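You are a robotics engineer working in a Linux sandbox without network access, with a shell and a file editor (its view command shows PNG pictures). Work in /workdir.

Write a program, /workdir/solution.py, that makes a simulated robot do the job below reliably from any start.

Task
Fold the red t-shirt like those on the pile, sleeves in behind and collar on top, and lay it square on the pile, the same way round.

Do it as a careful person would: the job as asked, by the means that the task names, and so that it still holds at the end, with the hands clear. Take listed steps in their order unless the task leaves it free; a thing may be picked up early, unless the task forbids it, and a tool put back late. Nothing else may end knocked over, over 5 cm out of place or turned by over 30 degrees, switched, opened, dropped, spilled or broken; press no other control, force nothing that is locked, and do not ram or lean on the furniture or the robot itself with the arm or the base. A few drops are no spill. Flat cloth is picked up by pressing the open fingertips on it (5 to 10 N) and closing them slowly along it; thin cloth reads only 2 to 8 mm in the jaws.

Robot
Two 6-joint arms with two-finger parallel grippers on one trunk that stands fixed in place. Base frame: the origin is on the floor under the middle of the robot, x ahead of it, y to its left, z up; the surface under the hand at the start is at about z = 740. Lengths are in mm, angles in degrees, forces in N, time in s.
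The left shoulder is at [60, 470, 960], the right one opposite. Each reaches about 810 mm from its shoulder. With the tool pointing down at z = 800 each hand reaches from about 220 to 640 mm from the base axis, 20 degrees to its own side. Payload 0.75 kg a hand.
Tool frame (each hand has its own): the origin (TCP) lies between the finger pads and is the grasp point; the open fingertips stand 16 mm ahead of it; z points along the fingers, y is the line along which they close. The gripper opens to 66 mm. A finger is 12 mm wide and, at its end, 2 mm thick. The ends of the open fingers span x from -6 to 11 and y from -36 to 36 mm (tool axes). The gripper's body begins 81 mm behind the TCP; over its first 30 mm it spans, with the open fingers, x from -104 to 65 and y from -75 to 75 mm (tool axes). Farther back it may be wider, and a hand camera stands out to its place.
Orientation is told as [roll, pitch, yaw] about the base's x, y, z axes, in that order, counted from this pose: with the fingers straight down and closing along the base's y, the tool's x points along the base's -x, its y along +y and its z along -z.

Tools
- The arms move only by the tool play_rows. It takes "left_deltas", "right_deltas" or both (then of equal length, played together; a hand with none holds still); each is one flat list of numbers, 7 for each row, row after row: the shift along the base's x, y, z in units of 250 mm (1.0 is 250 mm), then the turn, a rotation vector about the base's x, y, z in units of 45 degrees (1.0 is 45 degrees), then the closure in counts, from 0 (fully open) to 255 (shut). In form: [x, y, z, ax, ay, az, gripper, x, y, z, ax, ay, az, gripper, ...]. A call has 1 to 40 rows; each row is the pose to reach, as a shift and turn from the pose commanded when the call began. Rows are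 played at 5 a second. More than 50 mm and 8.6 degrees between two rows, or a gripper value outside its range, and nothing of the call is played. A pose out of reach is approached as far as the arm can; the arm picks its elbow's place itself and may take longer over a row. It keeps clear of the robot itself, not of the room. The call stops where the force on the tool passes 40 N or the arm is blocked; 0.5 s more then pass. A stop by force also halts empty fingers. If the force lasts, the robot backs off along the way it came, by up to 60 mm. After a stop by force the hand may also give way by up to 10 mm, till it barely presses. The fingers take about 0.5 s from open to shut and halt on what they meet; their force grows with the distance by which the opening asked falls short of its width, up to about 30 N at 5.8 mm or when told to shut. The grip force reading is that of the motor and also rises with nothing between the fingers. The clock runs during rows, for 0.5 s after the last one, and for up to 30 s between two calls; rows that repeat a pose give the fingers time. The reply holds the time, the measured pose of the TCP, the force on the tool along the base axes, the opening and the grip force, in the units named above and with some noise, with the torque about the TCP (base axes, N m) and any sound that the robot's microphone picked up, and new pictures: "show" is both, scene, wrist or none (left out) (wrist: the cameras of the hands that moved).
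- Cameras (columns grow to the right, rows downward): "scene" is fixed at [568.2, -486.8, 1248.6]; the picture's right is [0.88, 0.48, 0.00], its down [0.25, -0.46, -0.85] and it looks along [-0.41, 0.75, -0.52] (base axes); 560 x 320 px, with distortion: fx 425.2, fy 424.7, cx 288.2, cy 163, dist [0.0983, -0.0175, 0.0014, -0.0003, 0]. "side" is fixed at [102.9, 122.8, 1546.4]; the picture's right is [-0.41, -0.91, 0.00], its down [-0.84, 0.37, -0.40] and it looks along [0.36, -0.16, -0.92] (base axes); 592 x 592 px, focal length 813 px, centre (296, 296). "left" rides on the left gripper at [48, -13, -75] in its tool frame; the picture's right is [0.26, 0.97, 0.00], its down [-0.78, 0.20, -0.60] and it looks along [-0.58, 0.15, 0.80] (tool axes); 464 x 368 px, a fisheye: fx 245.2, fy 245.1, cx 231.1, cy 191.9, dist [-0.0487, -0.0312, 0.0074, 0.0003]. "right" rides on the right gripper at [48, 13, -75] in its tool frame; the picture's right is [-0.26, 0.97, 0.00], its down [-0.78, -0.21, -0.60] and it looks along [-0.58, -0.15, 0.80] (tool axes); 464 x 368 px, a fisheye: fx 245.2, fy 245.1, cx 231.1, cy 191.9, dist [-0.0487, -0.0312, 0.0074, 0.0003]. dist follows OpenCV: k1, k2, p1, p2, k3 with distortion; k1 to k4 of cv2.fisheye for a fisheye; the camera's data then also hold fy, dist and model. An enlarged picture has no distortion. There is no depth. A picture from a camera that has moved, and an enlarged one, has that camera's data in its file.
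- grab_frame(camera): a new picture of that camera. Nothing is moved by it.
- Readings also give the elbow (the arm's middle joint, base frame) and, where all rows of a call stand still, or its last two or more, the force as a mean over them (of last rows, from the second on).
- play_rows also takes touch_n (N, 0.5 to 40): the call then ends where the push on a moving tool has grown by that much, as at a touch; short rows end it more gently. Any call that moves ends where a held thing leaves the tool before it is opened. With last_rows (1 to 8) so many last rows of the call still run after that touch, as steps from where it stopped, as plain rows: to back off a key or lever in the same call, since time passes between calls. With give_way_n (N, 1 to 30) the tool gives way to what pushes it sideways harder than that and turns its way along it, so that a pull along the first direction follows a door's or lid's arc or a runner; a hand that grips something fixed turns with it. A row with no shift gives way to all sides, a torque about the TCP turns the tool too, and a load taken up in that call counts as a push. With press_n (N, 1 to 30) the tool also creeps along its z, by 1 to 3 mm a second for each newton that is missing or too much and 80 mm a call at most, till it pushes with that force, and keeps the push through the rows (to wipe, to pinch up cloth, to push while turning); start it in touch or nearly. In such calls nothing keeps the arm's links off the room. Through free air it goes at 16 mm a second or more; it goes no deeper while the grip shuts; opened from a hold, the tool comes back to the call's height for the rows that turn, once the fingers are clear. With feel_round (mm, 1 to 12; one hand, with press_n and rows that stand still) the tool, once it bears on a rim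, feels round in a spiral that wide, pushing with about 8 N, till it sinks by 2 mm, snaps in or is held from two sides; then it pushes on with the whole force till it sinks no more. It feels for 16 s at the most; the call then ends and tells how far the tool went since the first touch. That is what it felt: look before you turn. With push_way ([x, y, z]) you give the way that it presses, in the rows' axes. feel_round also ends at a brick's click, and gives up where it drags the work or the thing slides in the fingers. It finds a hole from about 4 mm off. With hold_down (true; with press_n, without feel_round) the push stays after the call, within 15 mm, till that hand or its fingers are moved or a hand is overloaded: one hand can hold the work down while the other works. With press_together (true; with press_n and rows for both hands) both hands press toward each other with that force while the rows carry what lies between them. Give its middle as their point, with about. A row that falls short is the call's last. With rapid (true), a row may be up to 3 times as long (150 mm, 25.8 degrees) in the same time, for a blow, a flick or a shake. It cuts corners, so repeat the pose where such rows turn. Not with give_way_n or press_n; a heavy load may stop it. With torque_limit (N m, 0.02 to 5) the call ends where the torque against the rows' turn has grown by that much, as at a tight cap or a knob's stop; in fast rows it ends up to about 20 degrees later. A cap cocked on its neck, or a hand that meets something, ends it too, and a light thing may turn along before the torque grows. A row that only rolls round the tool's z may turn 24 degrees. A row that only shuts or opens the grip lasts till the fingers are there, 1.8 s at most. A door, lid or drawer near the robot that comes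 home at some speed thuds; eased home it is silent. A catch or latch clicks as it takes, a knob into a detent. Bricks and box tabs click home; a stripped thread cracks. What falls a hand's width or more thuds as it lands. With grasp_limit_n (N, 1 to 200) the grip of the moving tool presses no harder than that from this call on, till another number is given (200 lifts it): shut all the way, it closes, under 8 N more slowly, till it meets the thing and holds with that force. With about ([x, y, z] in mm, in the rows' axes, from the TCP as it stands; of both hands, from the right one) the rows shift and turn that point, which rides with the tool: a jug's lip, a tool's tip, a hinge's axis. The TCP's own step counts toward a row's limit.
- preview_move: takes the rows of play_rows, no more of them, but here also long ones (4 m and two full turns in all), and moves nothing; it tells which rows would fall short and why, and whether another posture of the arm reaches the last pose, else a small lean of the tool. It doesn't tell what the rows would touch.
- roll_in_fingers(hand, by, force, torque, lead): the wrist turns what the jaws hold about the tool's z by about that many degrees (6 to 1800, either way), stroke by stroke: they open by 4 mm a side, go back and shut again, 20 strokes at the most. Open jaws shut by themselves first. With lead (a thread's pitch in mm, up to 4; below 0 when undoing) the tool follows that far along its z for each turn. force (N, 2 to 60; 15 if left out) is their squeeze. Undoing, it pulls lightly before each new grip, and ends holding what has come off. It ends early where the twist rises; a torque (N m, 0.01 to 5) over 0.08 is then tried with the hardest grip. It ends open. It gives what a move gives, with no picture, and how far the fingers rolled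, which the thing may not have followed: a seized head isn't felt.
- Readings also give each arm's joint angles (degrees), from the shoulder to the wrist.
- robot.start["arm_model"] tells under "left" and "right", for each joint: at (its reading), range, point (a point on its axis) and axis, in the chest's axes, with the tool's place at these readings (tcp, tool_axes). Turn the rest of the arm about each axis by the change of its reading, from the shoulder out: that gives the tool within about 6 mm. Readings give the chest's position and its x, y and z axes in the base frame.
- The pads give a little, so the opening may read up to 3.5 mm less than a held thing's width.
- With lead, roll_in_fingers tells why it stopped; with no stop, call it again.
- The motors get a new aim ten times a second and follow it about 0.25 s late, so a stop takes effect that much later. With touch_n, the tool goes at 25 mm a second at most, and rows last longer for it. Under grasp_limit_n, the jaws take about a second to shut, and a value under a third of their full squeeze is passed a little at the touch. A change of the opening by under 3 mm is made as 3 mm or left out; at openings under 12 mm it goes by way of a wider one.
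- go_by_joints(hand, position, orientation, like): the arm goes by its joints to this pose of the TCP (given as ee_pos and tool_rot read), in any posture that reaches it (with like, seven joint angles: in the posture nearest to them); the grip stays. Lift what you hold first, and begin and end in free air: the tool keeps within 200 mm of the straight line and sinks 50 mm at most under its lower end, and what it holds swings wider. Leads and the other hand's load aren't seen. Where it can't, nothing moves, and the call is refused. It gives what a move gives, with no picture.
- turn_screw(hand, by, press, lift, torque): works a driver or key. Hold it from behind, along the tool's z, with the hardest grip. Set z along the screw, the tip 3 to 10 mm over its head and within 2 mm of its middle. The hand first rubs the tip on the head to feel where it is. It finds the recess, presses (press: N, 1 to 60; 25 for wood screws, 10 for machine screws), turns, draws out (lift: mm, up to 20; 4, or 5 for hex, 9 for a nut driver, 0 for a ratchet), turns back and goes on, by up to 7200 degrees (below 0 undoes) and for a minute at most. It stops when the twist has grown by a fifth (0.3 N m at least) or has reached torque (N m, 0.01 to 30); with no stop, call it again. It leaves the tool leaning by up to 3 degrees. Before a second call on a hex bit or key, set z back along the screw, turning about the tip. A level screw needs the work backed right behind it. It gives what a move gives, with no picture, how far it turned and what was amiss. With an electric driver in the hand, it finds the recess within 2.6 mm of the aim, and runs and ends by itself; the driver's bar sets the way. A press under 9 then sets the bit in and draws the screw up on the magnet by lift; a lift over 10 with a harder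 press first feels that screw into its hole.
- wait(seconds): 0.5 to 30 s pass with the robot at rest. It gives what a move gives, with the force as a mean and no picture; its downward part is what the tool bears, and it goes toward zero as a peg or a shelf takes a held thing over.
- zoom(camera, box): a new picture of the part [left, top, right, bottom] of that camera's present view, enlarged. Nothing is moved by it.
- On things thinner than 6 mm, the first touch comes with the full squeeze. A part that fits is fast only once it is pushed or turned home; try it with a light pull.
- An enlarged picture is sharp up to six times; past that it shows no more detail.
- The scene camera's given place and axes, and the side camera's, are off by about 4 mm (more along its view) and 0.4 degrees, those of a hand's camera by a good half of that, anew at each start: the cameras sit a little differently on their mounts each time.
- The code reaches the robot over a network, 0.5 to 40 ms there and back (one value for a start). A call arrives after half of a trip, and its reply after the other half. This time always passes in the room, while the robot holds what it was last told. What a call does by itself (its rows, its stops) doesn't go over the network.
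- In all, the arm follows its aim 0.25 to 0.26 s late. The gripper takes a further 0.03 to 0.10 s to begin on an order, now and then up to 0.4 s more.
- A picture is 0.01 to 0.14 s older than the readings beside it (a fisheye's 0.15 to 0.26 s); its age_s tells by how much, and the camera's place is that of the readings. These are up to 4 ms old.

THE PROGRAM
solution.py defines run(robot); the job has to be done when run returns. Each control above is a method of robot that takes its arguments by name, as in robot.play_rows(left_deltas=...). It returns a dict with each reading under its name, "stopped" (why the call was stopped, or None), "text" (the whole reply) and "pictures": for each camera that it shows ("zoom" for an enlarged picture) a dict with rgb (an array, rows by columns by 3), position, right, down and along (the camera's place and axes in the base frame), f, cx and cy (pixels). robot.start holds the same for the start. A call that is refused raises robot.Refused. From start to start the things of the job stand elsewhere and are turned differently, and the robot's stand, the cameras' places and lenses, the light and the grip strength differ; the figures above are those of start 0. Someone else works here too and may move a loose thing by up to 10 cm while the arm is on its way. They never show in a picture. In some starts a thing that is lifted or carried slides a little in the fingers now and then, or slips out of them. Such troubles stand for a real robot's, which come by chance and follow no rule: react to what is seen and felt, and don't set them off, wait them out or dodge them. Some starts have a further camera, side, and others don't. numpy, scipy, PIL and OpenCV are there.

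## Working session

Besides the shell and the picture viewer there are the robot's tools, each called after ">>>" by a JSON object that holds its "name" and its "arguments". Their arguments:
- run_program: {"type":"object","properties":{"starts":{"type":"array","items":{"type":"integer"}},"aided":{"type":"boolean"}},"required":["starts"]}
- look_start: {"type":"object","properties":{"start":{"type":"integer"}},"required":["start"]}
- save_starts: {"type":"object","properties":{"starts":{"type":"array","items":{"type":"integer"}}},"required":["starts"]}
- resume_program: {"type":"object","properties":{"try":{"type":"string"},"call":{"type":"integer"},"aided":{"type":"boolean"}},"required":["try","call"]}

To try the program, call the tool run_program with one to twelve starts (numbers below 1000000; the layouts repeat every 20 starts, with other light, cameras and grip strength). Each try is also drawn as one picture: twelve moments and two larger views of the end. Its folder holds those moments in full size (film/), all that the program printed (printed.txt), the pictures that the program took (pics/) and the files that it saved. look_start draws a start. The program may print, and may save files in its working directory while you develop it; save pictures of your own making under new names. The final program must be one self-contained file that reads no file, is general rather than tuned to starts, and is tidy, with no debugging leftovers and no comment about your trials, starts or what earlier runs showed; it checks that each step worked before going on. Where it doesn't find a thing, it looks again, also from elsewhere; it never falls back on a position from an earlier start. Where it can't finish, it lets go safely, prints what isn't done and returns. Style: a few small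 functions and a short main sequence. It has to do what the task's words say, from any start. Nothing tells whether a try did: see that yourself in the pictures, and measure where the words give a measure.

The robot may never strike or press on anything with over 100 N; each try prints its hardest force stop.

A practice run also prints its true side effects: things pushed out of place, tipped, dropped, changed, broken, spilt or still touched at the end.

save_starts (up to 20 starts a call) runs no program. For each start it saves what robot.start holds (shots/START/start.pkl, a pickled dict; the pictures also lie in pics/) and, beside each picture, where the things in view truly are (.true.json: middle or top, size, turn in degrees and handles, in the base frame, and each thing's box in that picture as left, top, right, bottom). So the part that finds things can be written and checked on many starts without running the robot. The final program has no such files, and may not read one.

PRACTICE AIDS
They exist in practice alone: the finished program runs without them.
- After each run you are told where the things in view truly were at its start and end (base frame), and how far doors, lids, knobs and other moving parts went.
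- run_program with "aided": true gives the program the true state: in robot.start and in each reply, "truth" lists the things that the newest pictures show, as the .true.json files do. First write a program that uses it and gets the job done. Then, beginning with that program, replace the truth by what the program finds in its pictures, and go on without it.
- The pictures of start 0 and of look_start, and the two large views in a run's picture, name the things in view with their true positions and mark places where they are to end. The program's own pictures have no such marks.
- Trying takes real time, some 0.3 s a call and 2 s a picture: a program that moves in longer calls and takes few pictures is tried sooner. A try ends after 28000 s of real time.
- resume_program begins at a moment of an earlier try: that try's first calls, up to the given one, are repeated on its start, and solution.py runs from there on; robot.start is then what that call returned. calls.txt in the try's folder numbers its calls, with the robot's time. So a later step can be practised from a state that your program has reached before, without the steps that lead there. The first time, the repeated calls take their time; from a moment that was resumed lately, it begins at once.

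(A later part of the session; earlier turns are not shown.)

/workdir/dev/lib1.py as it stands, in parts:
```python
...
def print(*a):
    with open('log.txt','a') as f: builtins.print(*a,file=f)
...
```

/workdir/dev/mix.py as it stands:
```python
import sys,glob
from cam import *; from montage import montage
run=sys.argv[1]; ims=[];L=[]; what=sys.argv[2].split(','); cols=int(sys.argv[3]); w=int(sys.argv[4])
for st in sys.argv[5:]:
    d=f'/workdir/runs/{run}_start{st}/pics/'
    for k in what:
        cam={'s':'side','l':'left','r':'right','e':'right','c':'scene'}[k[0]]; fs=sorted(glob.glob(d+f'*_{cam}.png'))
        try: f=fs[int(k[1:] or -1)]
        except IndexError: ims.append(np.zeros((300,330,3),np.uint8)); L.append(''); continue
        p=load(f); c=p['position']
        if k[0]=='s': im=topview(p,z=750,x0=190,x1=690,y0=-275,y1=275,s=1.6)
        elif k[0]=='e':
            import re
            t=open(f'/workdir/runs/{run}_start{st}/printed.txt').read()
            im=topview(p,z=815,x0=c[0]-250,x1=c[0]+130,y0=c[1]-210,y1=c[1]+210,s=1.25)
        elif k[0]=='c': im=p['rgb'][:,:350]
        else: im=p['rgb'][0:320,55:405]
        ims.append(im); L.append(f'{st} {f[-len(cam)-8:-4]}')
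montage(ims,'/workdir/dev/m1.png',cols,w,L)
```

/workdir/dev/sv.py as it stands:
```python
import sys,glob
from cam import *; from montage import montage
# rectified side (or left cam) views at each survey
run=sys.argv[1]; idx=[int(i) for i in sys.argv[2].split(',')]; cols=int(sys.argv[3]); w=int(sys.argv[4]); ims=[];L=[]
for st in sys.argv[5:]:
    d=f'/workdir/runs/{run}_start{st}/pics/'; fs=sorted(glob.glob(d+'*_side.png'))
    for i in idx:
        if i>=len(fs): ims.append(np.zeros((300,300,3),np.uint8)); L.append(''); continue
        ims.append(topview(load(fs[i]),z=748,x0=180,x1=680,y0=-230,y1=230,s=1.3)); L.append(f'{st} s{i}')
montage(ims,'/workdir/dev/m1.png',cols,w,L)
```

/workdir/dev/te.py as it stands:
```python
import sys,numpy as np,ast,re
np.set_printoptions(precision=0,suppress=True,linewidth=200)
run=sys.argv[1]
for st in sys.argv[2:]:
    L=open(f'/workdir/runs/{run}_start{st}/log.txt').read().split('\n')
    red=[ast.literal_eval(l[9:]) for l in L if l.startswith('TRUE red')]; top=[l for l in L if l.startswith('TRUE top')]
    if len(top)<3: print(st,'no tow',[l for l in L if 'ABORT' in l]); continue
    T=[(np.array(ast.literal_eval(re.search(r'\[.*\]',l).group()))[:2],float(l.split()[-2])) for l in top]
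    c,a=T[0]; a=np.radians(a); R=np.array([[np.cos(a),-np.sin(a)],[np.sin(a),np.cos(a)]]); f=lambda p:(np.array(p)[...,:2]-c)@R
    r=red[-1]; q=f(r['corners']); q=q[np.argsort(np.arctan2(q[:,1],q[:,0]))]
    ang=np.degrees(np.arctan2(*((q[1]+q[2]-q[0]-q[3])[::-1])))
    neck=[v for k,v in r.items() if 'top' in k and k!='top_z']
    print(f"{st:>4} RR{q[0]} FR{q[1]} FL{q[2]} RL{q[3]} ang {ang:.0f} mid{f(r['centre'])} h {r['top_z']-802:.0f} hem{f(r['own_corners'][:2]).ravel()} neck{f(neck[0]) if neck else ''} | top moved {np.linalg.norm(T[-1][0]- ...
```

>>> {"name": "run_program", "arguments": {"starts": [10,30,50,12,32,52,17,37,57,15,35,55], "aided": true}}

```text
start 10: the program ran to its end; ended at 141 s after 100 calls; force stops 0; side effects: none; picture: runs/016_start10/film.png
truly, at the start (base frame, mm): red t-shirt middle [421.0, 0.0, 742.0], its own corners (two of the hem, then the upper outer ends) [[190.0, -167.0, 742.0], [190.0, 166.0, 742.0], [536.0, 252.0, 743.0], [536.0, -252.0, 743.0]], the middle of its top edge [624.0, 0.0, 742.0], 100% lying open; folded red t-shirt middle [383.0, -409.0, 792.0], turned -120.0 degrees; folded red t-shirt middle [388.0, -403.0, 771.0], turned -118.0 degrees; folded red t-shirt middle [380.0, -406.0, 750.0], turned -121.0 degrees
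truly, at the end (base frame, mm): red t-shirt middle [361.0, -424.0, 811.0], its own corners (two of the hem, then the upper outer ends) [[463.0, -457.0, 814.0], [412.0, -523.0, 812.0], [310.0, -487.0, 770.0], [395.0, -422.0, 811.0]], the middle of its top edge [460.0, -483.0, 809.0], 30% lying open; folded red t-shirt middle [377.0, -411.0, 792.0], turned -123.0 degrees; folded red t-shirt middle [388.0, -403.0, 771.0], turned -118.0 degrees; folded red t-shirt middle [380.0, -406.0, 750.0], turned -121.0 degrees

start 30: the program ran to its end; ended at 140 s after 94 calls; force stops 0; side effects: none; picture: runs/016_start30/film.png
truly, at the start (base frame, mm): red t-shirt middle [421.0, 0.0, 742.0], its own corners (two of the hem, then the upper outer ends) [[190.0, -167.0, 742.0], [190.0, 166.0, 742.0], [536.0, 252.0, 743.0], [536.0, -252.0, 743.0]], the middle of its top edge [624.0, 0.0, 742.0], 100% lying open; folded red t-shirt middle [383.0, -409.0, 792.0], turned -120.0 degrees; folded red t-shirt middle [388.0, -403.0, 771.0], turned -118.0 degrees; folded red t-shirt middle [380.0, -406.0, 750.0], turned -121.0 degrees
truly, at the end (base frame, mm): red t-shirt middle [378.0, -412.0, 815.0], its own corners (two of the hem, then the upper outer ends) [[481.0, -435.0, 812.0], [432.0, -494.0, 812.0], [426.0, -415.0, 810.0], [382.0, -370.0, 813.0]], the middle of its top edge [472.0, -470.0, 805.0], 30% lying open; folded red t-shirt middle [366.0, -413.0, 792.0], turned -124.0 degrees; folded red t-shirt middle [388.0, -403.0, 771.0], turned -119.0 degrees; folded red t-shirt middle [380.0, -406.0, 750.0], turned -121.0 degrees

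start 50: the program ran to its end; ended at 128 s after 93 calls; force stops 0; side effects: none; picture: runs/016_start50/film.png
truly, at the start (base frame, mm): red t-shirt middle [421.0, 0.0, 742.0], its own corners (two of the hem, then the upper outer ends) [[189.0, -167.0, 742.0], [190.0, 166.0, 742.0], [536.0, 252.0, 743.0], [536.0, -253.0, 743.0]], the middle of its top edge [624.0, 0.0, 742.0], 100% lying open; folded red t-shirt middle [383.0, -409.0, 792.0], turned -120.0 degrees; folded red t-shirt middle [388.0, -403.0, 771.0], turned -118.0 degrees
truly, at the end (base frame, mm): red t-shirt middle [365.0, -401.0, 813.0], its own corners (two of the hem, then the upper outer ends) [[475.0, -394.0, 812.0], [438.0, -467.0, 812.0], [414.0, -423.0, 807.0], [374.0, -426.0, 821.0]], the middle of its top edge [460.0, -449.0, 804.0], 30% lying open; folded red t-shirt middle [367.0, -413.0, 792.0], turned -119.0 degrees; folded red t-shirt middle [388.0, -403.0, 771.0], turned -118.0 degrees; folded red t-shirt middle [380.0, -406.0, 750.0], turned -121.0 degrees

start 12: the program ran to its end; ended at 141 s after 93 calls; force stops 0; side effects: none; picture: runs/016_start12/film.png
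truly, at the start (base frame, mm): red t-shirt middle [421.0, 0.0, 742.0], its own corners (two of the hem, then the upper outer ends) [[190.0, -167.0, 742.0], [190.0, 166.0, 742.0], [536.0, 252.0, 743.0], [536.0, -252.0, 743.0]], the middle of its top edge [624.0, 0.0, 742.0], 100% lying open
truly, at the end (base frame, mm): red t-shirt middle [462.0, -456.0, 811.0], its own corners (two of the hem, then the upper outer ends) [[563.0, -502.0, 773.0], [499.0, -554.0, 789.0], [518.0, -472.0, 811.0], [472.0, -432.0, 807.0]], the middle of its top edge [527.0, -525.0, 790.0], 27% lying open; folded red t-shirt middle [438.0, -422.0, 792.0], turned -126.0 degrees; folded red t-shirt middle [461.0, -415.0, 771.0], turned -112.0 degrees; folded red t-shirt middle [453.0, -417.0, 750.0], turned -115.0 degrees

start 32: the program ran to its end; ended at 132 s after 93 calls; force stops 0; side effects: none; picture: runs/016_start32/film.png
truly, at the start (base frame, mm): red t-shirt middle [421.0, 0.0, 742.0], its own corners (two of the hem, then the upper outer ends) [[189.0, -167.0, 742.0], [190.0, 166.0, 742.0], [536.0, 252.0, 743.0], [536.0, -253.0, 743.0]], the middle of its top edge [624.0, 0.0, 742.0], 100% lying open; folded red t-shirt middle [456.0, -419.0, 792.0], turned -113.0 degrees; folded red t-shirt middle [461.0, -415.0, 771.0], turned -112.0 degrees; folded red t-shirt middle [453.0, -417.0, 750.0], turned -115.0 degrees
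truly, at the end (base frame, mm): red t-shirt middle [441.0, -436.0, 815.0], its own corners (two of the hem, then the upper outer ends) [[556.0, -481.0, 807.0], [497.0, -545.0, 811.0], [465.0, -456.0, 807.0], [410.0, -461.0, 816.0]], the middle of its top edge [526.0, -483.0, 810.0], 28% lying open; folded red t-shirt middle [441.0, -425.0, 792.0], turned -120.0 degrees; folded red t-shirt middle [460.0, -416.0, 771.0], turned -113.0 degrees; folded red t-shirt middle [453.0, -417.0, 750.0], turned -115.0 degrees

start 52: the program ran to its end; ended at 138 s after 93 calls; force stops 0; side effects: none; picture: runs/016_start52/film.png
truly, at the start (base frame, mm): red t-shirt middle [421.0, 0.0, 742.0], its own corners (two of the hem, then the upper outer ends) [[189.0, -167.0, 742.0], [190.0, 166.0, 742.0], [536.0, 252.0, 743.0], [536.0, -253.0, 743.0]], the middle of its top edge [624.0, 0.0, 742.0], 100% lying open; folded red t-shirt middle [456.0, -419.0, 792.0], turned -113.0 degrees; folded red t-shirt middle [461.0, -415.0, 771.0], turned -112.0 degrees; folded red t-shirt middle [453.0, -417.0, 750.0], turned -115.0 degrees
truly, at the end (base frame, mm): red t-shirt middle [448.0, -415.0, 815.0], its own corners (two of the hem, then the upper outer ends) [[562.0, -428.0, 812.0], [530.0, -493.0, 818.0], [499.0, -414.0, 807.0], [448.0, -387.0, 810.0]], the middle of its top edge [545.0, -450.0, 809.0], 29% lying open; folded red t-shirt middle [446.0, -424.0, 792.0], turned -115.0 degrees; folded red t-shirt middle [461.0, -415.0, 771.0], turned -112.0 degrees; folded red t-shirt middle [453.0, -417.0, 750.0], turned -115.0 degrees

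start 17: the program ran to its end; ended at 131 s after 97 calls; force stops 0; side effects: none; picture: runs/016_start17/film.png
truly, at the start (base frame, mm): red t-shirt middle [421.0, 0.0, 742.0], its own corners (two of the hem, then the upper outer ends) [[189.0, -167.0, 742.0], [190.0, 166.0, 742.0], [536.0, 252.0, 743.0], [536.0, -253.0, 743.0]], the middle of its top edge [624.0, 0.0, 742.0], 100% lying open; folded red t-shirt middle [462.0, -462.0, 792.0], turned -107.0 degrees; folded red t-shirt middle [467.0, -461.0, 771.0], turned -106.0 degrees; folded red t-shirt middle [460.0, -464.0, 750.0], turned -109.0 degrees
truly, at the end (base frame, mm): red t-shirt middle [454.0, -466.0, 815.0], its own corners (two of the hem, then the upper outer ends) [[559.0, -487.0, 812.0], [530.0, -534.0, 812.0], [482.0, -464.0, 807.0], [485.0, -426.0, 811.0]], the middle of its top edge [553.0, -499.0, 811.0], 28% lying open; folded red t-shirt middle [457.0, -464.0, 792.0], turned -110.0 degrees; folded red t-shirt middle [467.0, -461.0, 771.0], turned -106.0 degrees; folded red t-shirt middle [460.0, -464.0, 750.0], turned -109.0 degrees

start 37: the program ran to its end; ended at 77 s after 57 calls; force stops 0; side effects: give tee is still touched; picture: runs/016_start37/film.png
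truly, at the start (base frame, mm): red t-shirt middle [421.0, 0.0, 742.0], its own corners (two of the hem, then the upper outer ends) [[189.0, -167.0, 742.0], [190.0, 166.0, 742.0], [536.0, 252.0, 743.0], [536.0, -253.0, 743.0]], the middle of its top edge [624.0, 0.0, 742.0], 100% lying open; folded red t-shirt middle [462.0, -462.0, 792.0], turned -107.0 degrees; folded red t-shirt middle [467.0, -461.0, 771.0], turned -106.0 degrees; folded red t-shirt middle [460.0, -464.0, 750.0], turned -109.0 degrees
truly, at the end (base frame, mm): red t-shirt middle [449.0, -19.0, 747.0], its own corners (two of the hem, then the upper outer ends) [[220.0, -66.0, 761.0], [228.0, 0.0, 755.0], [568.0, -74.0, 760.0], [557.0, 45.0, 748.0]], the middle of its top edge [646.0, -14.0, 744.0], 52% lying open; folded red t-shirt middle [467.0, -461.0, 771.0], turned -106.0 degrees; folded red t-shirt middle [462.0, -462.0, 792.0], turned -107.0 degrees; folded red t-shirt middle [460.0, -464.0, 750.0], turned -109.0 degrees
ABORT the cloth slipped from the fingers

start 57: the program ran to its end; ended at 134 s after 94 calls; force stops 0; side effects: none; picture: runs/016_start57/film.png
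truly, at the start (base frame, mm): red t-shirt middle [421.0, 0.0, 742.0], its own corners (two of the hem, then the upper outer ends) [[189.0, -167.0, 742.0], [190.0, 166.0, 742.0], [536.0, 252.0, 743.0], [536.0, -253.0, 743.0]], the middle of its top edge [624.0, 0.0, 742.0], 100% lying open; folded red t-shirt middle [462.0, -462.0, 792.0], turned -107.0 degrees; folded red t-shirt middle [467.0, -461.0, 771.0], turned -106.0 degrees
truly, at the end (base frame, mm): red t-shirt middle [454.0, -454.0, 813.0], its own corners (two of the hem, then the upper outer ends) [[567.0, -437.0, 812.0], [546.0, -508.0, 816.0], [475.0, -484.0, 808.0], [471.0, -421.0, 809.0]], the middle of its top edge [555.0, -475.0, 810.0], 31% lying open; folded red t-shirt middle [454.0, -468.0, 792.0], turned -107.0 degrees; folded red t-shirt middle [466.0, -462.0, 771.0], turned -106.0 degrees; folded red t-shirt middle [459.0, -464.0, 750.0], turned -109.0 degrees

start 15: the program ran to its end; ended at 134 s after 94 calls; force stops 0; side effects: none; picture: runs/016_start15/film.png
truly, at the start (base frame, mm): red t-shirt middle [421.0, 0.0, 742.0], its own corners (two of the hem, then the upper outer ends) [[189.0, -167.0, 742.0], [190.0, 166.0, 742.0], [536.0, 252.0, 743.0], [536.0, -253.0, 743.0]], the middle of its top edge [624.0, 0.0, 742.0], 100% lying open; folded red t-shirt middle [449.0, -423.0, 792.0], turned -95.0 degrees; folded red t-shirt middle [455.0, -422.0, 771.0], turned -94.0 degrees; folded red t-shirt middle [449.0, -430.0, 750.0], turned -97.0 degrees
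truly, at the end (base frame, mm): red t-shirt middle [450.0, -448.0, 814.0], its own corners (two of the hem, then the upper outer ends) [[573.0, -442.0, 808.0], [542.0, -518.0, 812.0], [495.0, -434.0, 809.0], [437.0, -463.0, 812.0]], the middle of its top edge [542.0, -477.0, 809.0], 28% lying open; folded red t-shirt middle [447.0, -427.0, 792.0], turned -98.0 degrees; folded red t-shirt middle [455.0, -422.0, 771.0], turned -94.0 degrees; folded red t-shirt middle [449.0, -430.0, 750.0], turned -97.0 degrees

start 35: the program ran to its end; ended at 130 s after 93 calls; force stops 0; side effects: none; picture: runs/016_start35/film.png
truly, at the start (base frame, mm): red t-shirt middle [421.0, 0.0, 742.0], its own corners (two of the hem, then the upper outer ends) [[190.0, -167.0, 742.0], [190.0, 166.0, 742.0], [536.0, 252.0, 743.0], [536.0, -252.0, 743.0]], the middle of its top edge [624.0, 0.0, 742.0], 100% lying open; folded red t-shirt middle [450.0, -423.0, 792.0], turned -95.0 degrees; folded red t-shirt middle [455.0, -422.0, 771.0], turned -94.0 degrees; folded red t-shirt middle [449.0, -430.0, 750.0], turned -97.0 degrees
truly, at the end (base frame, mm): red t-shirt middle [456.0, -436.0, 815.0], its own corners (two of the hem, then the upper outer ends) [[569.0, -412.0, 804.0], [549.0, -488.0, 809.0], [503.0, -429.0, 808.0], [453.0, -467.0, 822.0]], the middle of its top edge [552.0, -456.0, 808.0], 27% lying open; folded red t-shirt middle [440.0, -432.0, 792.0], turned -100.0 degrees; folded red t-shirt middle [455.0, -422.0, 771.0], turned -94.0 degrees; folded red t-shirt middle [449.0, -430.0, 750.0], turned -97.0 degrees

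start 55: the program ran to its end; ended at 143 s after 101 calls; force stops 0; side effects: none; picture: runs/016_start55/film.png
truly, at the start (base frame, mm): red t-shirt middle [421.0, 0.0, 742.0], its own corners (two of the hem, then the upper outer ends) [[189.0, -167.0, 742.0], [190.0, 166.0, 742.0], [536.0, 252.0, 743.0], [536.0, -253.0, 743.0]], the middle of its top edge [624.0, 0.0, 742.0], 100% lying open; folded red t-shirt middle [449.0, -423.0, 792.0], turned -95.0 degrees; folded red t-shirt middle [455.0, -422.0, 771.0], turned -94.0 degrees; folded red t-shirt middle [449.0, -430.0, 750.0], turned -97.0 degrees
truly, at the end (base frame, mm): red t-shirt middle [442.0, -413.0, 813.0], its own corners (two of the hem, then the upper outer ends) [[558.0, -384.0, 811.0], [549.0, -468.0, 812.0], [490.0, -410.0, 815.0], [430.0, -399.0, 807.0]], the middle of its top edge [540.0, -426.0, 808.0], 29% lying open; folded red t-shirt middle [441.0, -431.0, 792.0], turned -96.0 degrees; folded red t-shirt middle [455.0, -422.0, 771.0], turned -94.0 degrees; folded red t-shirt middle [449.0, -430.0, 750.0], turned -97.0 degrees
```

```bash
cd /workdir/dev; S="10 12 17 15 30 32 37 35 50 52 57 55"; python3 te.py 016 $S; python3 tl.py 016 | grep "^shoulder\|^tow"; python3 mix.py 016 r-1 4 390 $S
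```

```text
  10 RR[-110. -100.] FR[  76. -121.] FL[92. 79.] RL[-92.  81.] ang -4 mid[-12. -24.] h 37 hem[ 93.  -2.  82. -84.] neck | top moved 6 -3
  12 RR[-103.  -81.] FR[  68. -156.] FL[140.  15.] RL[-32.  79.] ang -22 mid[ 20. -32.] h 43 hem[ 131.  -35.   92. -107.] neck | top moved 18 -13
  17 RR[-108.  -88.] FR[  81. -114.] FL[114.  64.] RL[-95.  89.] ang -7 mid[-6. -6.] h 36 hem[100.   4.  86. -49.] neck | top moved 5 -3
  15 RR[-112.  -85.] FR[  88. -130.] FL[138.  46.] RL[-75.  72.] ang -10 mid[  3. -25.] h 35 hem[125.  -8. 101. -87.] neck | top moved 4 -3
  30 RR[-100.  -96.] FR[ 100. -106.] FL[85. 99.] RL[-100.   80.] ang 1 mid[-3. -5.] h 40 hem[ 98.  26.  85. -49.] neck | top moved 17 -4
  32 RR[-117.  -82.] FR[  73. -138.] FL[130.  34.] RL[-62.  76.] ang -14 mid[ -7. -22.] h 45 hem[ 116.  -18.   87. -100.] neck | top moved 16 -7
37 no tow ['ABORT the cloth slipped from the fingers']
  35 RR[-98. -89.] FR[ 102. -113.] FL[125.  76.] RL[-84.  85.] ang -5 mid[  7. -12.] h 33 hem[118.  21. 104. -56.] neck | top moved 13 -5
  50 RR[-104. -103.] FR[ 93. -93.] FL[ 66. 111.] RL[-132.   74.] ang 7 mid[-20.  -2.] h 32 hem[ 72.  59.  77. -23.] neck | top moved 16 1
  52 RR[-102.  -91.] FR[ 98. -96.] FL[102.  94.] RL[-105.   76.] ang 2 mid[-9.  1.] h 42 hem[101.  33.  97. -39.] neck | top moved 11 -2
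  57 RR[ -94. -101.] FR[101. -83.] FL[ 93. 104.] RL[-116.   79.] ang 6 mid[-10.   5.] h 32 hem[ 93.  55.  94. -19.] neck | top moved 10 0
  55 RR[-102.  -84.] FR[106. -87.] FL[109. 101.] RL[-104.   88.] ang 1 mid[-8.  9.] h 35 hem[105.  48. 104. -36.] neck | top moved 11 -1
shoulder 16/37l g2.1 Fz16 z7 lag-0>-19 | 16/52r g2.5 Fz15 z6 lag-1>-16 | 16/57r g2.6 Fz11 z-5 lag-4>-12 | 16/55r g2.8 Fz9 z-1 lag-4>-10 | 16/32r g3.1 Fz10 z7 lag3>-9 | 16/37r g3.2 Fz6 z-4 lag-3>-13 | 16/10l g3.4 Fz12 z4 lag4>-9 | 16/10r g3.5 Fz10 z4 lag-2>-11 | 16/50r g3.6 Fz8 z5 lag-6>-12 | 16/17l g3.8 Fz14 z6 lag0>-10 | 16/30r g3.8 Fz7 z6 lag-4>-6 | 16/15r g3.9 Fz9 z0 lag0>-13 | 16/35r g4.1 Fz7 z-2 lag-3>-9 | 16/52l g4.1 Fz14 z8 lag-7>-16 | 16/55l g4.1 Fz10 z1 lag3>-1 | 16/57l g4.1 Fz15 z5 lag1>-11 | 16/12r g4.2 Fz10 z4 lag1>-2 | 16/50l g4.2 Fz12 z4 lag-0>-11 | 16/32l g4.4 Fz13 z7 lag-1>-10 | 16/35l g4.4 Fz7 z1 lag5>-6 | 16/15l g4.5 Fz7 z2 lag-6>-14 | 16/30l g4.6 Fz15 z4 lag2>-4 | 16/17r g5.0 Fz9 z-4 lag7>-4 | 16/12l g5.3 Fz15 z9 lag1>-6 
tow 16/30r g4.2 Fz15 z8 lag5>-2 | 16/50r g6.7 Fz14 z10 lag-1>-3 | 16/57r g6.7 Fz7 z2 lag2>-1 | 16/52r g6.9 Fz20 z11 lag4>-3 | 16/32r g7.1 Fz17 z10 lag-3>-5 | 16/35r g7.1 Fz6 z5 lag2>-1 | 16/10r g7.2 Fz16 z10 lag-1>-4 | 16/17r g7.5 Fz10 z2 lag-1>1 | 16/55r g7.7 Fz6 z4 lag3>1 | 16/15r g7.8 Fz11 z4 lag5>2 | 16/12r g8.0 Fz16 z10 lag4>-3 
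```

View /workdir/dev/m1.png

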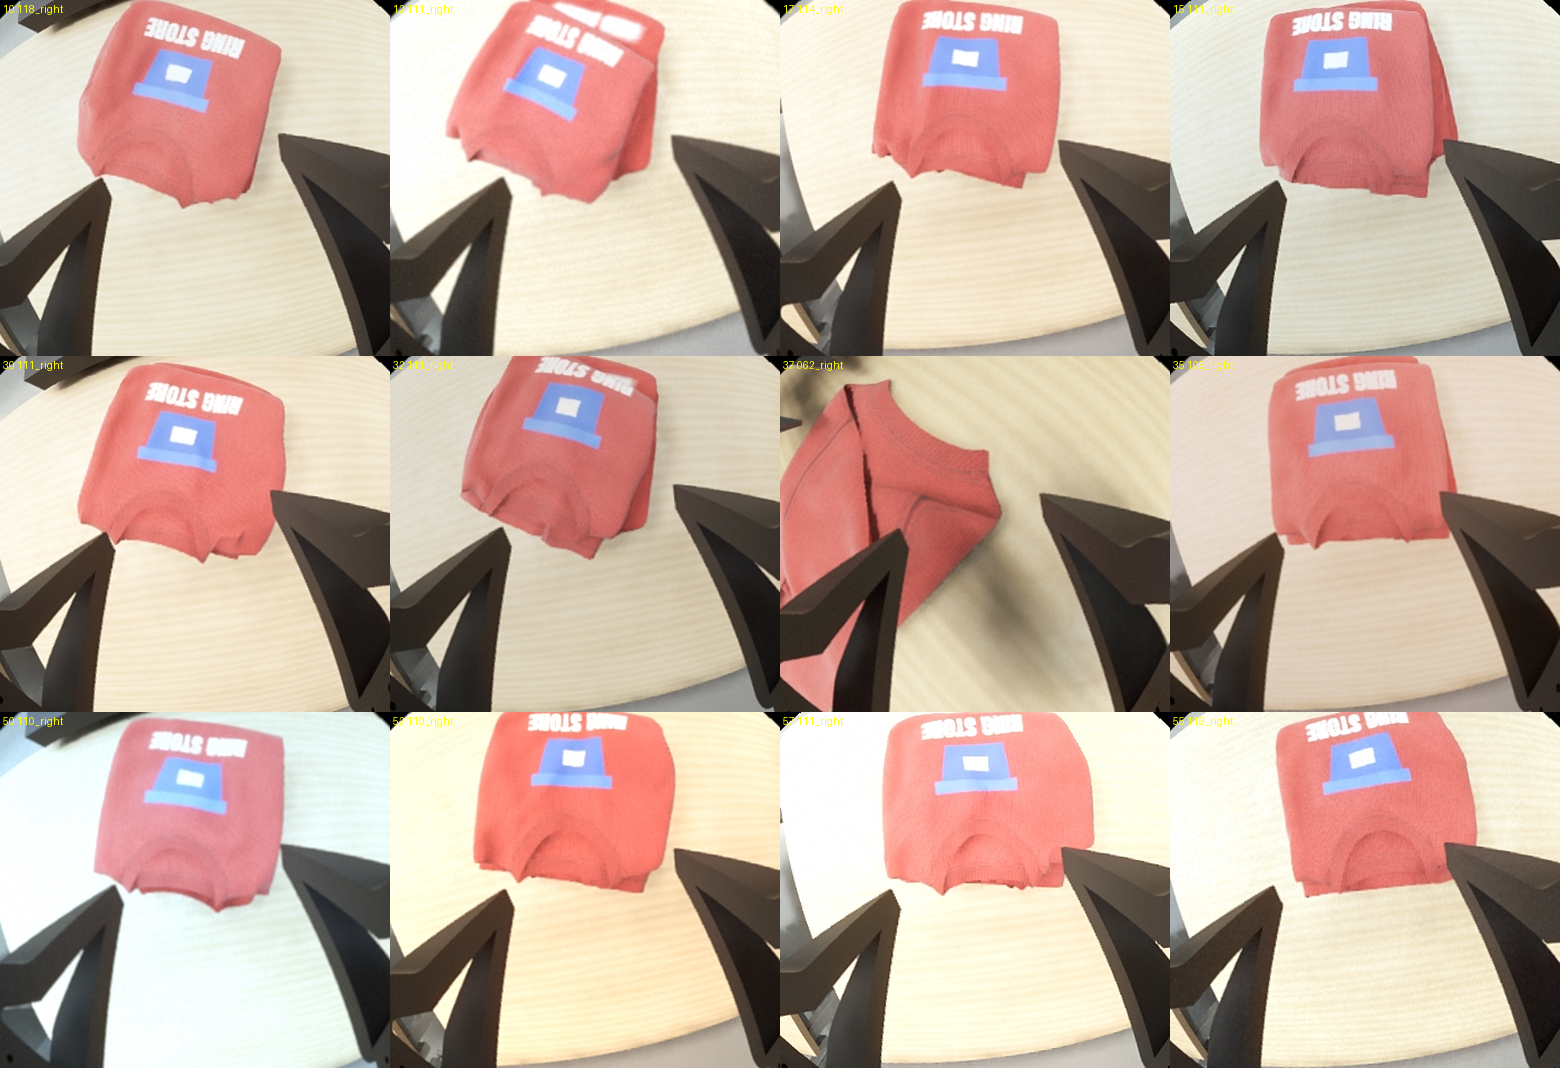

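```bash
cd /workdir/dev; for s in 50 52 57 55 17 10 35; do echo == $s; grep -A1 "^survey" ../runs/016_start$s/log.txt | grep -v "^--" | tail -4 | cut -c1-330 | sed 's/\.0//g'; grep "^pile" -A1 ../runs/016_start$s/log.txt | tail -2; done; tail -12 ../runs/016_start37/log.txt | cut -c1-200; head -1 ../runs/016_start37/log.txt; cat ../shots/50/pics/000_right.true.json | tr -d ' \n' | cut -c1-1200
```

```text
== 50
survey [334.3 -15.6 183.5] None [217.4 195.2  11.2] seen 1
TRUE red {'centre': [333, -15, 753], 'corners': [[435, -103, 752], [425, 85, 755], [225, 63, 774], [243, -116, 752]], 'top_z': 778, 'own_corners': [[242, -59, 752], [242, 10, 754], [275, -10, 745], [324, 7, 760]], 'lies_open': 0.28, 'neck': [226, -22, 742]}
survey [475.7 -34.5  94.4] None [218.4 197.4  13.1] seen 1
TRUE red {'centre': [475, -36, 753], 'corners': [[576, -127, 756], [558, 75, 770], [375, 55, 750], [389, -145, 748]], 'top_z': 776, 'own_corners': [[432, 54, 751], [501, 57, 752], [481, 24, 746], [498, -25, 759]], 'lies_open': 0.28, 'neck': [467, 73, 742]}
pile [ 382.4 -409.2  -29.1] None [215.  184.6   1.9] seen 1.0
TRUE top [383.0, -409.0, 792.0] -30.0 0
== 52
survey [333.2 -12.8 183.7] None [217.3 205.3   8.8] seen 1
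TRUE red {'centre': [337, -14, 754], 'corners': [[437, -92, 761], [429, 87, 748], [229, 78, 743], [236, -108, 742]], 'top_z': 785, 'own_corners': [[232, -49, 750], [235, 24, 756], [293, -35, 746], [358, -39, 755]], 'lies_open': 0.28, 'neck': [231, -26, 748]}
survey [468.3 -33.8  86.9] None [215.  207.8   8.5] seen 0.98
TRUE red {'centre': [471, -45, 753], 'corners': [[575, 52, 754], [389, 68, 742], [383, -137, 749], [560, -145, 746]], 'top_z': 776, 'own_corners': [[448, 63, 750], [519, 52, 755], [455, 3, 745], [445, -60, 752]], 'lies_open': 0.28, 'neck': [469, 60, 748]}
pile [ 458.  -419.3  -23.6] None [220.3 189.9   1. ] seen 1.0
TRUE top [456.0, -419.0, 792.0] -23.0 0
== 57
survey [326.1 -17.  182.5] None [218.6 224.4   5.1] seen 1
TRUE red {'centre': [326, -11, 754], 'corners': [[428, -99, 762], [423, 91, 752], [226, 91, 744], [227, -109, 745]], 'top_z': 782, 'own_corners': [[229, -53, 760], [228, 35, 753], [297, 15, 745], [324, -42, 748]], 'lies_open': 0.31, 'neck': [218, -19, 749]}
survey [471.4 -33.8  92.3] None [215.1 234.7   2. ] seen 0.9
TRUE red {'centre': [477, -41, 753], 'corners': [[576, -138, 749], [581, 57, 745], [382, 62, 742], [390, -142, 747]], 'top_z': 774, 'own_corners': [[435, 57, 761], [523, 57, 754], [502, -11, 745], [447, -35, 749]], 'lies_open': 0.31, 'neck': [469, 66, 750]}
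pile [ 459.9 -463.5  -16.3] None [219.7 191.1   1.2] seen 1.0
TRUE top [462.0, -462.0, 792.0] -17.0 0
== 55
survey [333.9   5.3 180.7] None [216.4 205.9   3.9] seen 1
TRUE red {'centre': [342, -5, 754], 'corners': [[439, -89, 756], [437, 89, 761], [235, 96, 744], [229, -89, 751]], 'top_z': 784, 'own_corners': [[237, -30, 750], [237, 41, 751], [297, -13, 754], [360, -13, 745]], 'lies_open': 0.28, 'neck': [239, -7, 748]}
survey [458.  -39.6  86.2] None [215.1 217.9  -5. ] seen 1
TRUE red {'centre': [457, -49, 752], 'corners': [[568, 50, 745], [382, 69, 742], [369, -141, 749], [543, -152, 756]], 'top_z': 775, 'own_corners': [[439, 56, 751], [514, 51, 750], [455, -2, 753], [445, -63, 745]], 'lies_open': 0.28, 'neck': [461, 54, 747]}
pile [ 448.4 -425.9   -4.7] None [222.5 192.    1.3] seen 0.96
TRUE top [449.0, -423.0, 792.0] -5.0 0
== 17
survey [349.   -2.7 178.3] None [220.  204.7   5. ] seen 0.98
TRUE red {'centre': [351, -3, 755], 'corners': [[447, 89, 757], [256, 98, 747], [251, -99, 763], [442, -98, 751]], 'top_z': 779, 'own_corners': [[253, -14, 751], [258, 35, 754], [325, -13, 745], [341, -48, 749]], 'lies_open': 0.27, 'neck': [240, -14, 752]}
survey [474.9 -31.   91.8] None [215.2 203.6   6.2] seen 0.97
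TRUE red {'centre': [472, -38, 754], 'corners': [[568, -129, 757], [572, 62, 746], [371, 55, 752], [382, -138, 750]], 'top_z': 775, 'own_corners': [[458, 59, 750], [508, 58, 750], [463, -11, 745], [427, -31, 748]], 'lies_open': 0.28, 'neck': [458, 72, 752]}
pile [ 461.1 -463.1  -15.7] None [218.2 189.4   1.7] seen 1.0
TRUE top [462.0, -462.0, 792.0] -17.0 0
== 10
survey [331.4 -24.8 179.4] None [220.7 203.7   4.1] seen 0.8
TRUE red {'centre': [344, -11, 754], 'corners': [[436, -114, 746], [434, 73, 761], [250, 94, 752], [243, -109, 760]], 'top_z': 785, 'own_corners': [[243, -42, 756], [247, 38, 751], [355, 95, 741], [321, -30, 750]], 'lies_open': 0.32, 'neck': [224, -19, 752]}
survey [483.1 -39.3  93.3] None [220.1 214.9   3.9] seen 0.84
TRUE red {'centre': [489, -49, 753], 'corners': [[580, -133, 758], [588, 52, 752], [382, 42, 755], [393, -151, 746]], 'top_z': 782, 'own_corners': [[452, 51, 755], [533, 52, 751], [597, -41, 741], [468, -27, 750]], 'lies_open': 0.33, 'neck': [473, 69, 751]}
pile [ 381.  -411.6  -29.5] None [221.7 191.6   1.6] seen 1.0
TRUE top [383.0, -409.0, 792.0] -30.0 0
== 35
survey [330.3  -8.5 180.4] None [216.5 191.    7. ] seen 1
TRUE red {'centre': [336, -15, 754], 'corners': [[429, -106, 754], [434, 72, 749], [231, 77, 753], [232, -109, 751]], 'top_z': 777, 'own_corners': [[234, -54, 751], [243, 12, 750], [292, -35, 751], [342, 17, 764]], 'lies_open': 0.27, 'neck': [233, -21, 748]}
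survey [464.5 -36.5  86.2] None [214.8 192.    8.6] seen 0.98
TRUE red {'centre': [464, -47, 753], 'corners': [[569, 46, 753], [382, 69, 750], [367, -140, 752], [540, -152, 746]], 'top_z': 776, 'own_corners': [[437, 59, 751], [503, 44, 750], [450, 0, 751], [495, -54, 762]], 'lies_open': 0.27, 'neck': [467, 56, 748]}
pile [ 449.4 -427.9   -4.2] None [218.2 188.1   1.2] seen 0.96
TRUE top [450.0, -423.0, 792.0] -5.0 0
  pinch_once:533 t=71.7/527 l aim=[612.5  73.3 737.2 123.  -15.8  37.1] lag=[-0.7  1.3 10.8] F=[-13.4, 9.6, 15.8] gap=52.1
  pinch_once:533 t=71.7/527 r aim=[ 598.1  -80.3  737.2 -123.   -12.4  -31.9] lag=[-0.7 -7.1 -0. ] F=[-9.1, -6.7, 6.4] gap=52.6
  pinch_once:536 t=73.4/556 l aim=[590.8  59.2 734.6 123.  -15.8  37.1] lag=[15.3 10.7 12. ] F=[7.0, -1.7, 7.9] gap=2.3
  pinch_once:536 t=73.4/556 r aim=[ 576.5  -66.2  734.6 -123.   -12.4  -31.9] lag=[ 9.  -9.1  2.2] F=[4.5, 1.2, 5.3] gap=3.4
  pinch_once:537 t=74.3/571 l aim=[584.1  59.9 751.  123.  -15.8  37.1] lag=[ 5.  8. -4.] F=[5.6, -1.8, 2.5] gap=2.1
  pinch_once:537 t=74.3/571 r aim=[ 573.2  -72.1  751.  -123.   -12.4  -31.9] lag=[ -0.9  -5.8 -13.3] F=[6.8, 4.7, -1.0] gap=3.2
pinch left 2.1 shift [5.8 4.3] lean [-15.8  37.1] skew [1.2 0.6 1.3]
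pinch right 3.2 shift [-6.4  9.3] lean [-12.4 -31.9] skew [ 4.5  0.2 -4.9]
  fold:582 t=76.6/602 l aim=[637.7  64.5 759.  123.    0.    0. ] lag=[ 0.1  5.  -3.2] F=[3.2, -1.3, -1.1] gap=0.6
  fold:582 t=76.6/602 r aim=[ 626.8  -75.5  759.  -123.     0.     0. ] lag=[-4.8 -5.  -5.3] F=[-3.2, -2.6, 0.4] gap=3.2
   >> stopped in row 5 (left hand): the held thing left the tool; the commanded pose is now the measured one ['stopped in row 5 (left hand): the held thing left the tool; the commanded pose is now the
ABORT the cloth slipped from the fingers
{'ktilt': 7, 'kstay': 1}
{"time_s":0.0,"things":[{"name":"redt-shirt","centre":[421.0,0.0,742.0],"corners":[[536.0,-253.0,743.0],[536.0,252.0,743.0],[190.0,166.0,742.0],[189.0,-167.0,742.0]],"top_z":748.0,"own_corners":[[189.0,-167.0,742.0],[190.0,166.0,742.0],[536.0,252.0,743.0],[536.0,-253.0,743.0]],"lies_open":1.0,"neck":[624.0,0.0,742.0],"box":[183,-6,414,226]},{"name":"foldedredt-shirt","centre":[383.0,-409.0,792.0],"size":[189.0,229.0,21.0],"yaw":-120.0,"tilt":0,"foot_top_z":[782.0,802.0],"box":[59,99,142,203]},{"name":"foldedredt-shirt","centre":[388.0,-403.0,771.0],"size":[189.0,229.0,21.0],"yaw":-118.0,"tilt":0,"foot_top_z":[758.0,783.0],"box":[68,97,149,170]}]}
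```

```bash
cd /workdir/dev; python3 sv.py 016 6 6 260 10 12 17 15 30 32 35 50 52 57 55; cp m1.png m2.png;  python3 mix.py 016 l-5,l-4,l-3,l-2 4 330 50 52 57 55
```

```text
(no output)
```

View /workdir/dev/m2.png

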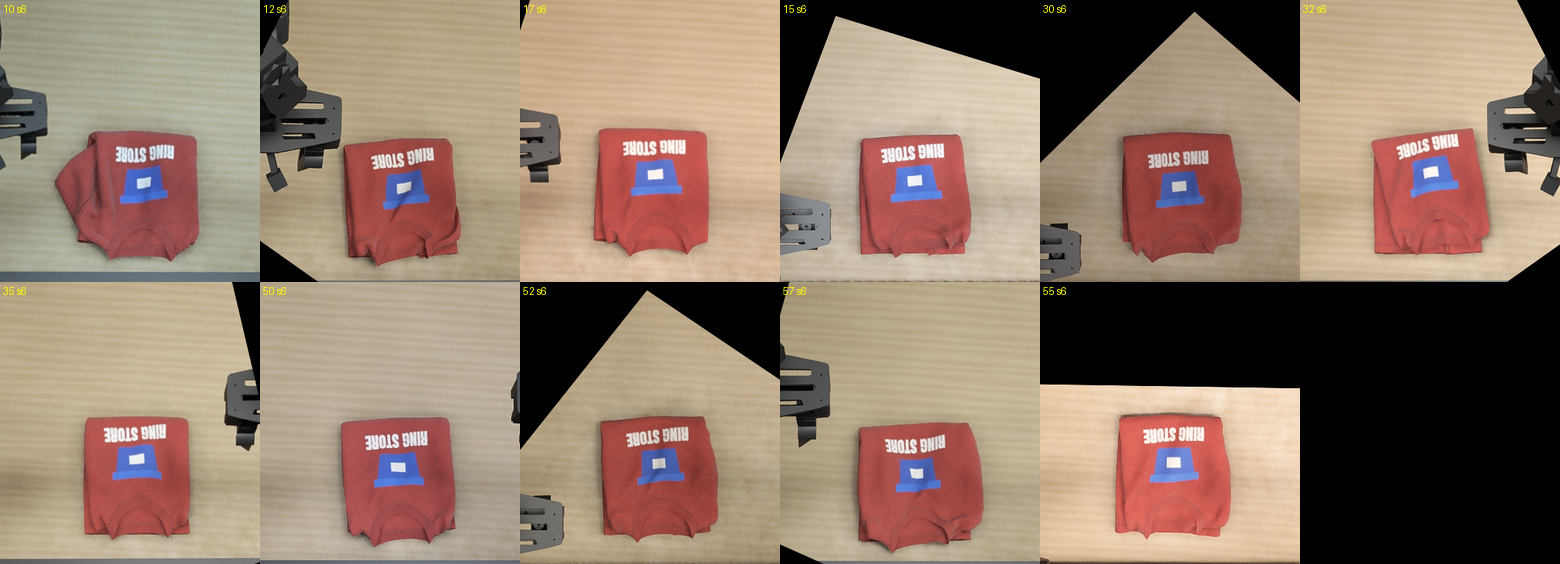

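View /workdir/dev/m1.png

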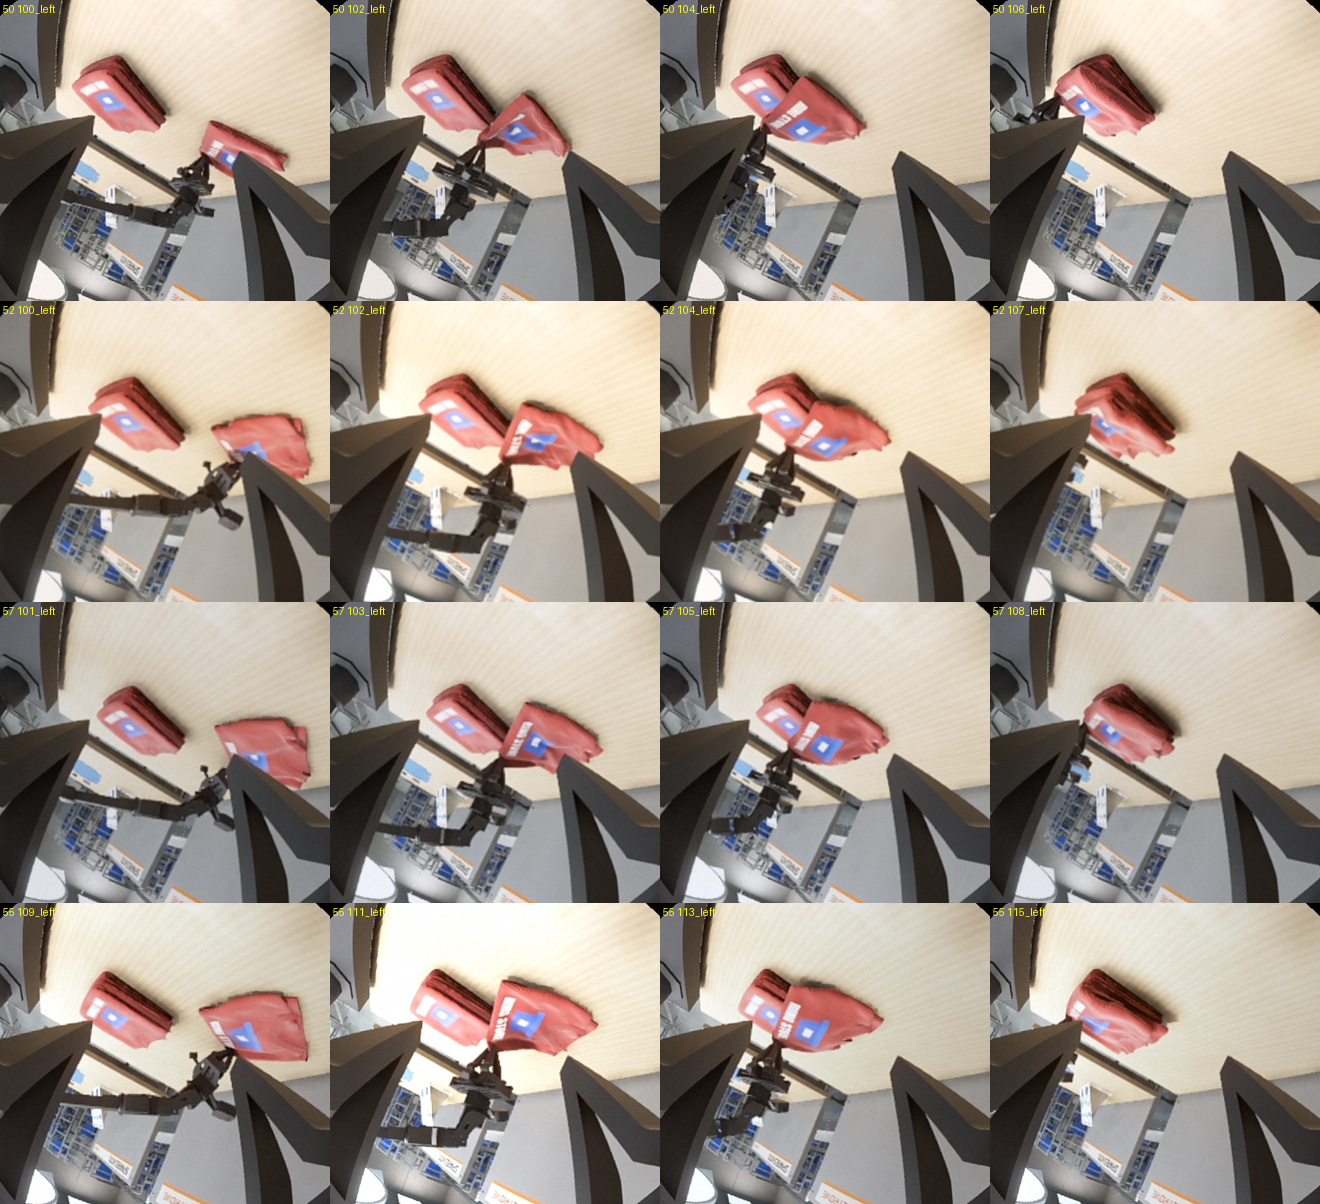

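```bash
cd /workdir/dev; python3 sv.py 016 4 6 260 10 12 17 15 30 32 37 35 50 52 57 55; cp m1.png m2.png; python3 sv.py 016 5 6 260 10 12 17 15 30 32 37 35 50 52 57 55; python3 - <<'E'
from PIL import Image
a,b=Image.open('m2.png'),Image.open('m1.png'); c=Image.new('RGB',(a.width,a.height+b.height)); c.paste(a,(0,0)); c.paste(b,(0,a.height)); c.save('m2.png')
E
ls ../runs/016_start55/film/; python3 -c "
from PIL import Image; print(Image.open('../runs/016_start55/film.png').size)"
```

```text
00_0s.png
01_8s.png
02_22s.png
03_31s.png
04_46s.png
05_62s.png
06_74s.png
07_85s.png
08_98s.png
09_109s.png
10_131s.png
11_143s.png
(1280, 1000)
```

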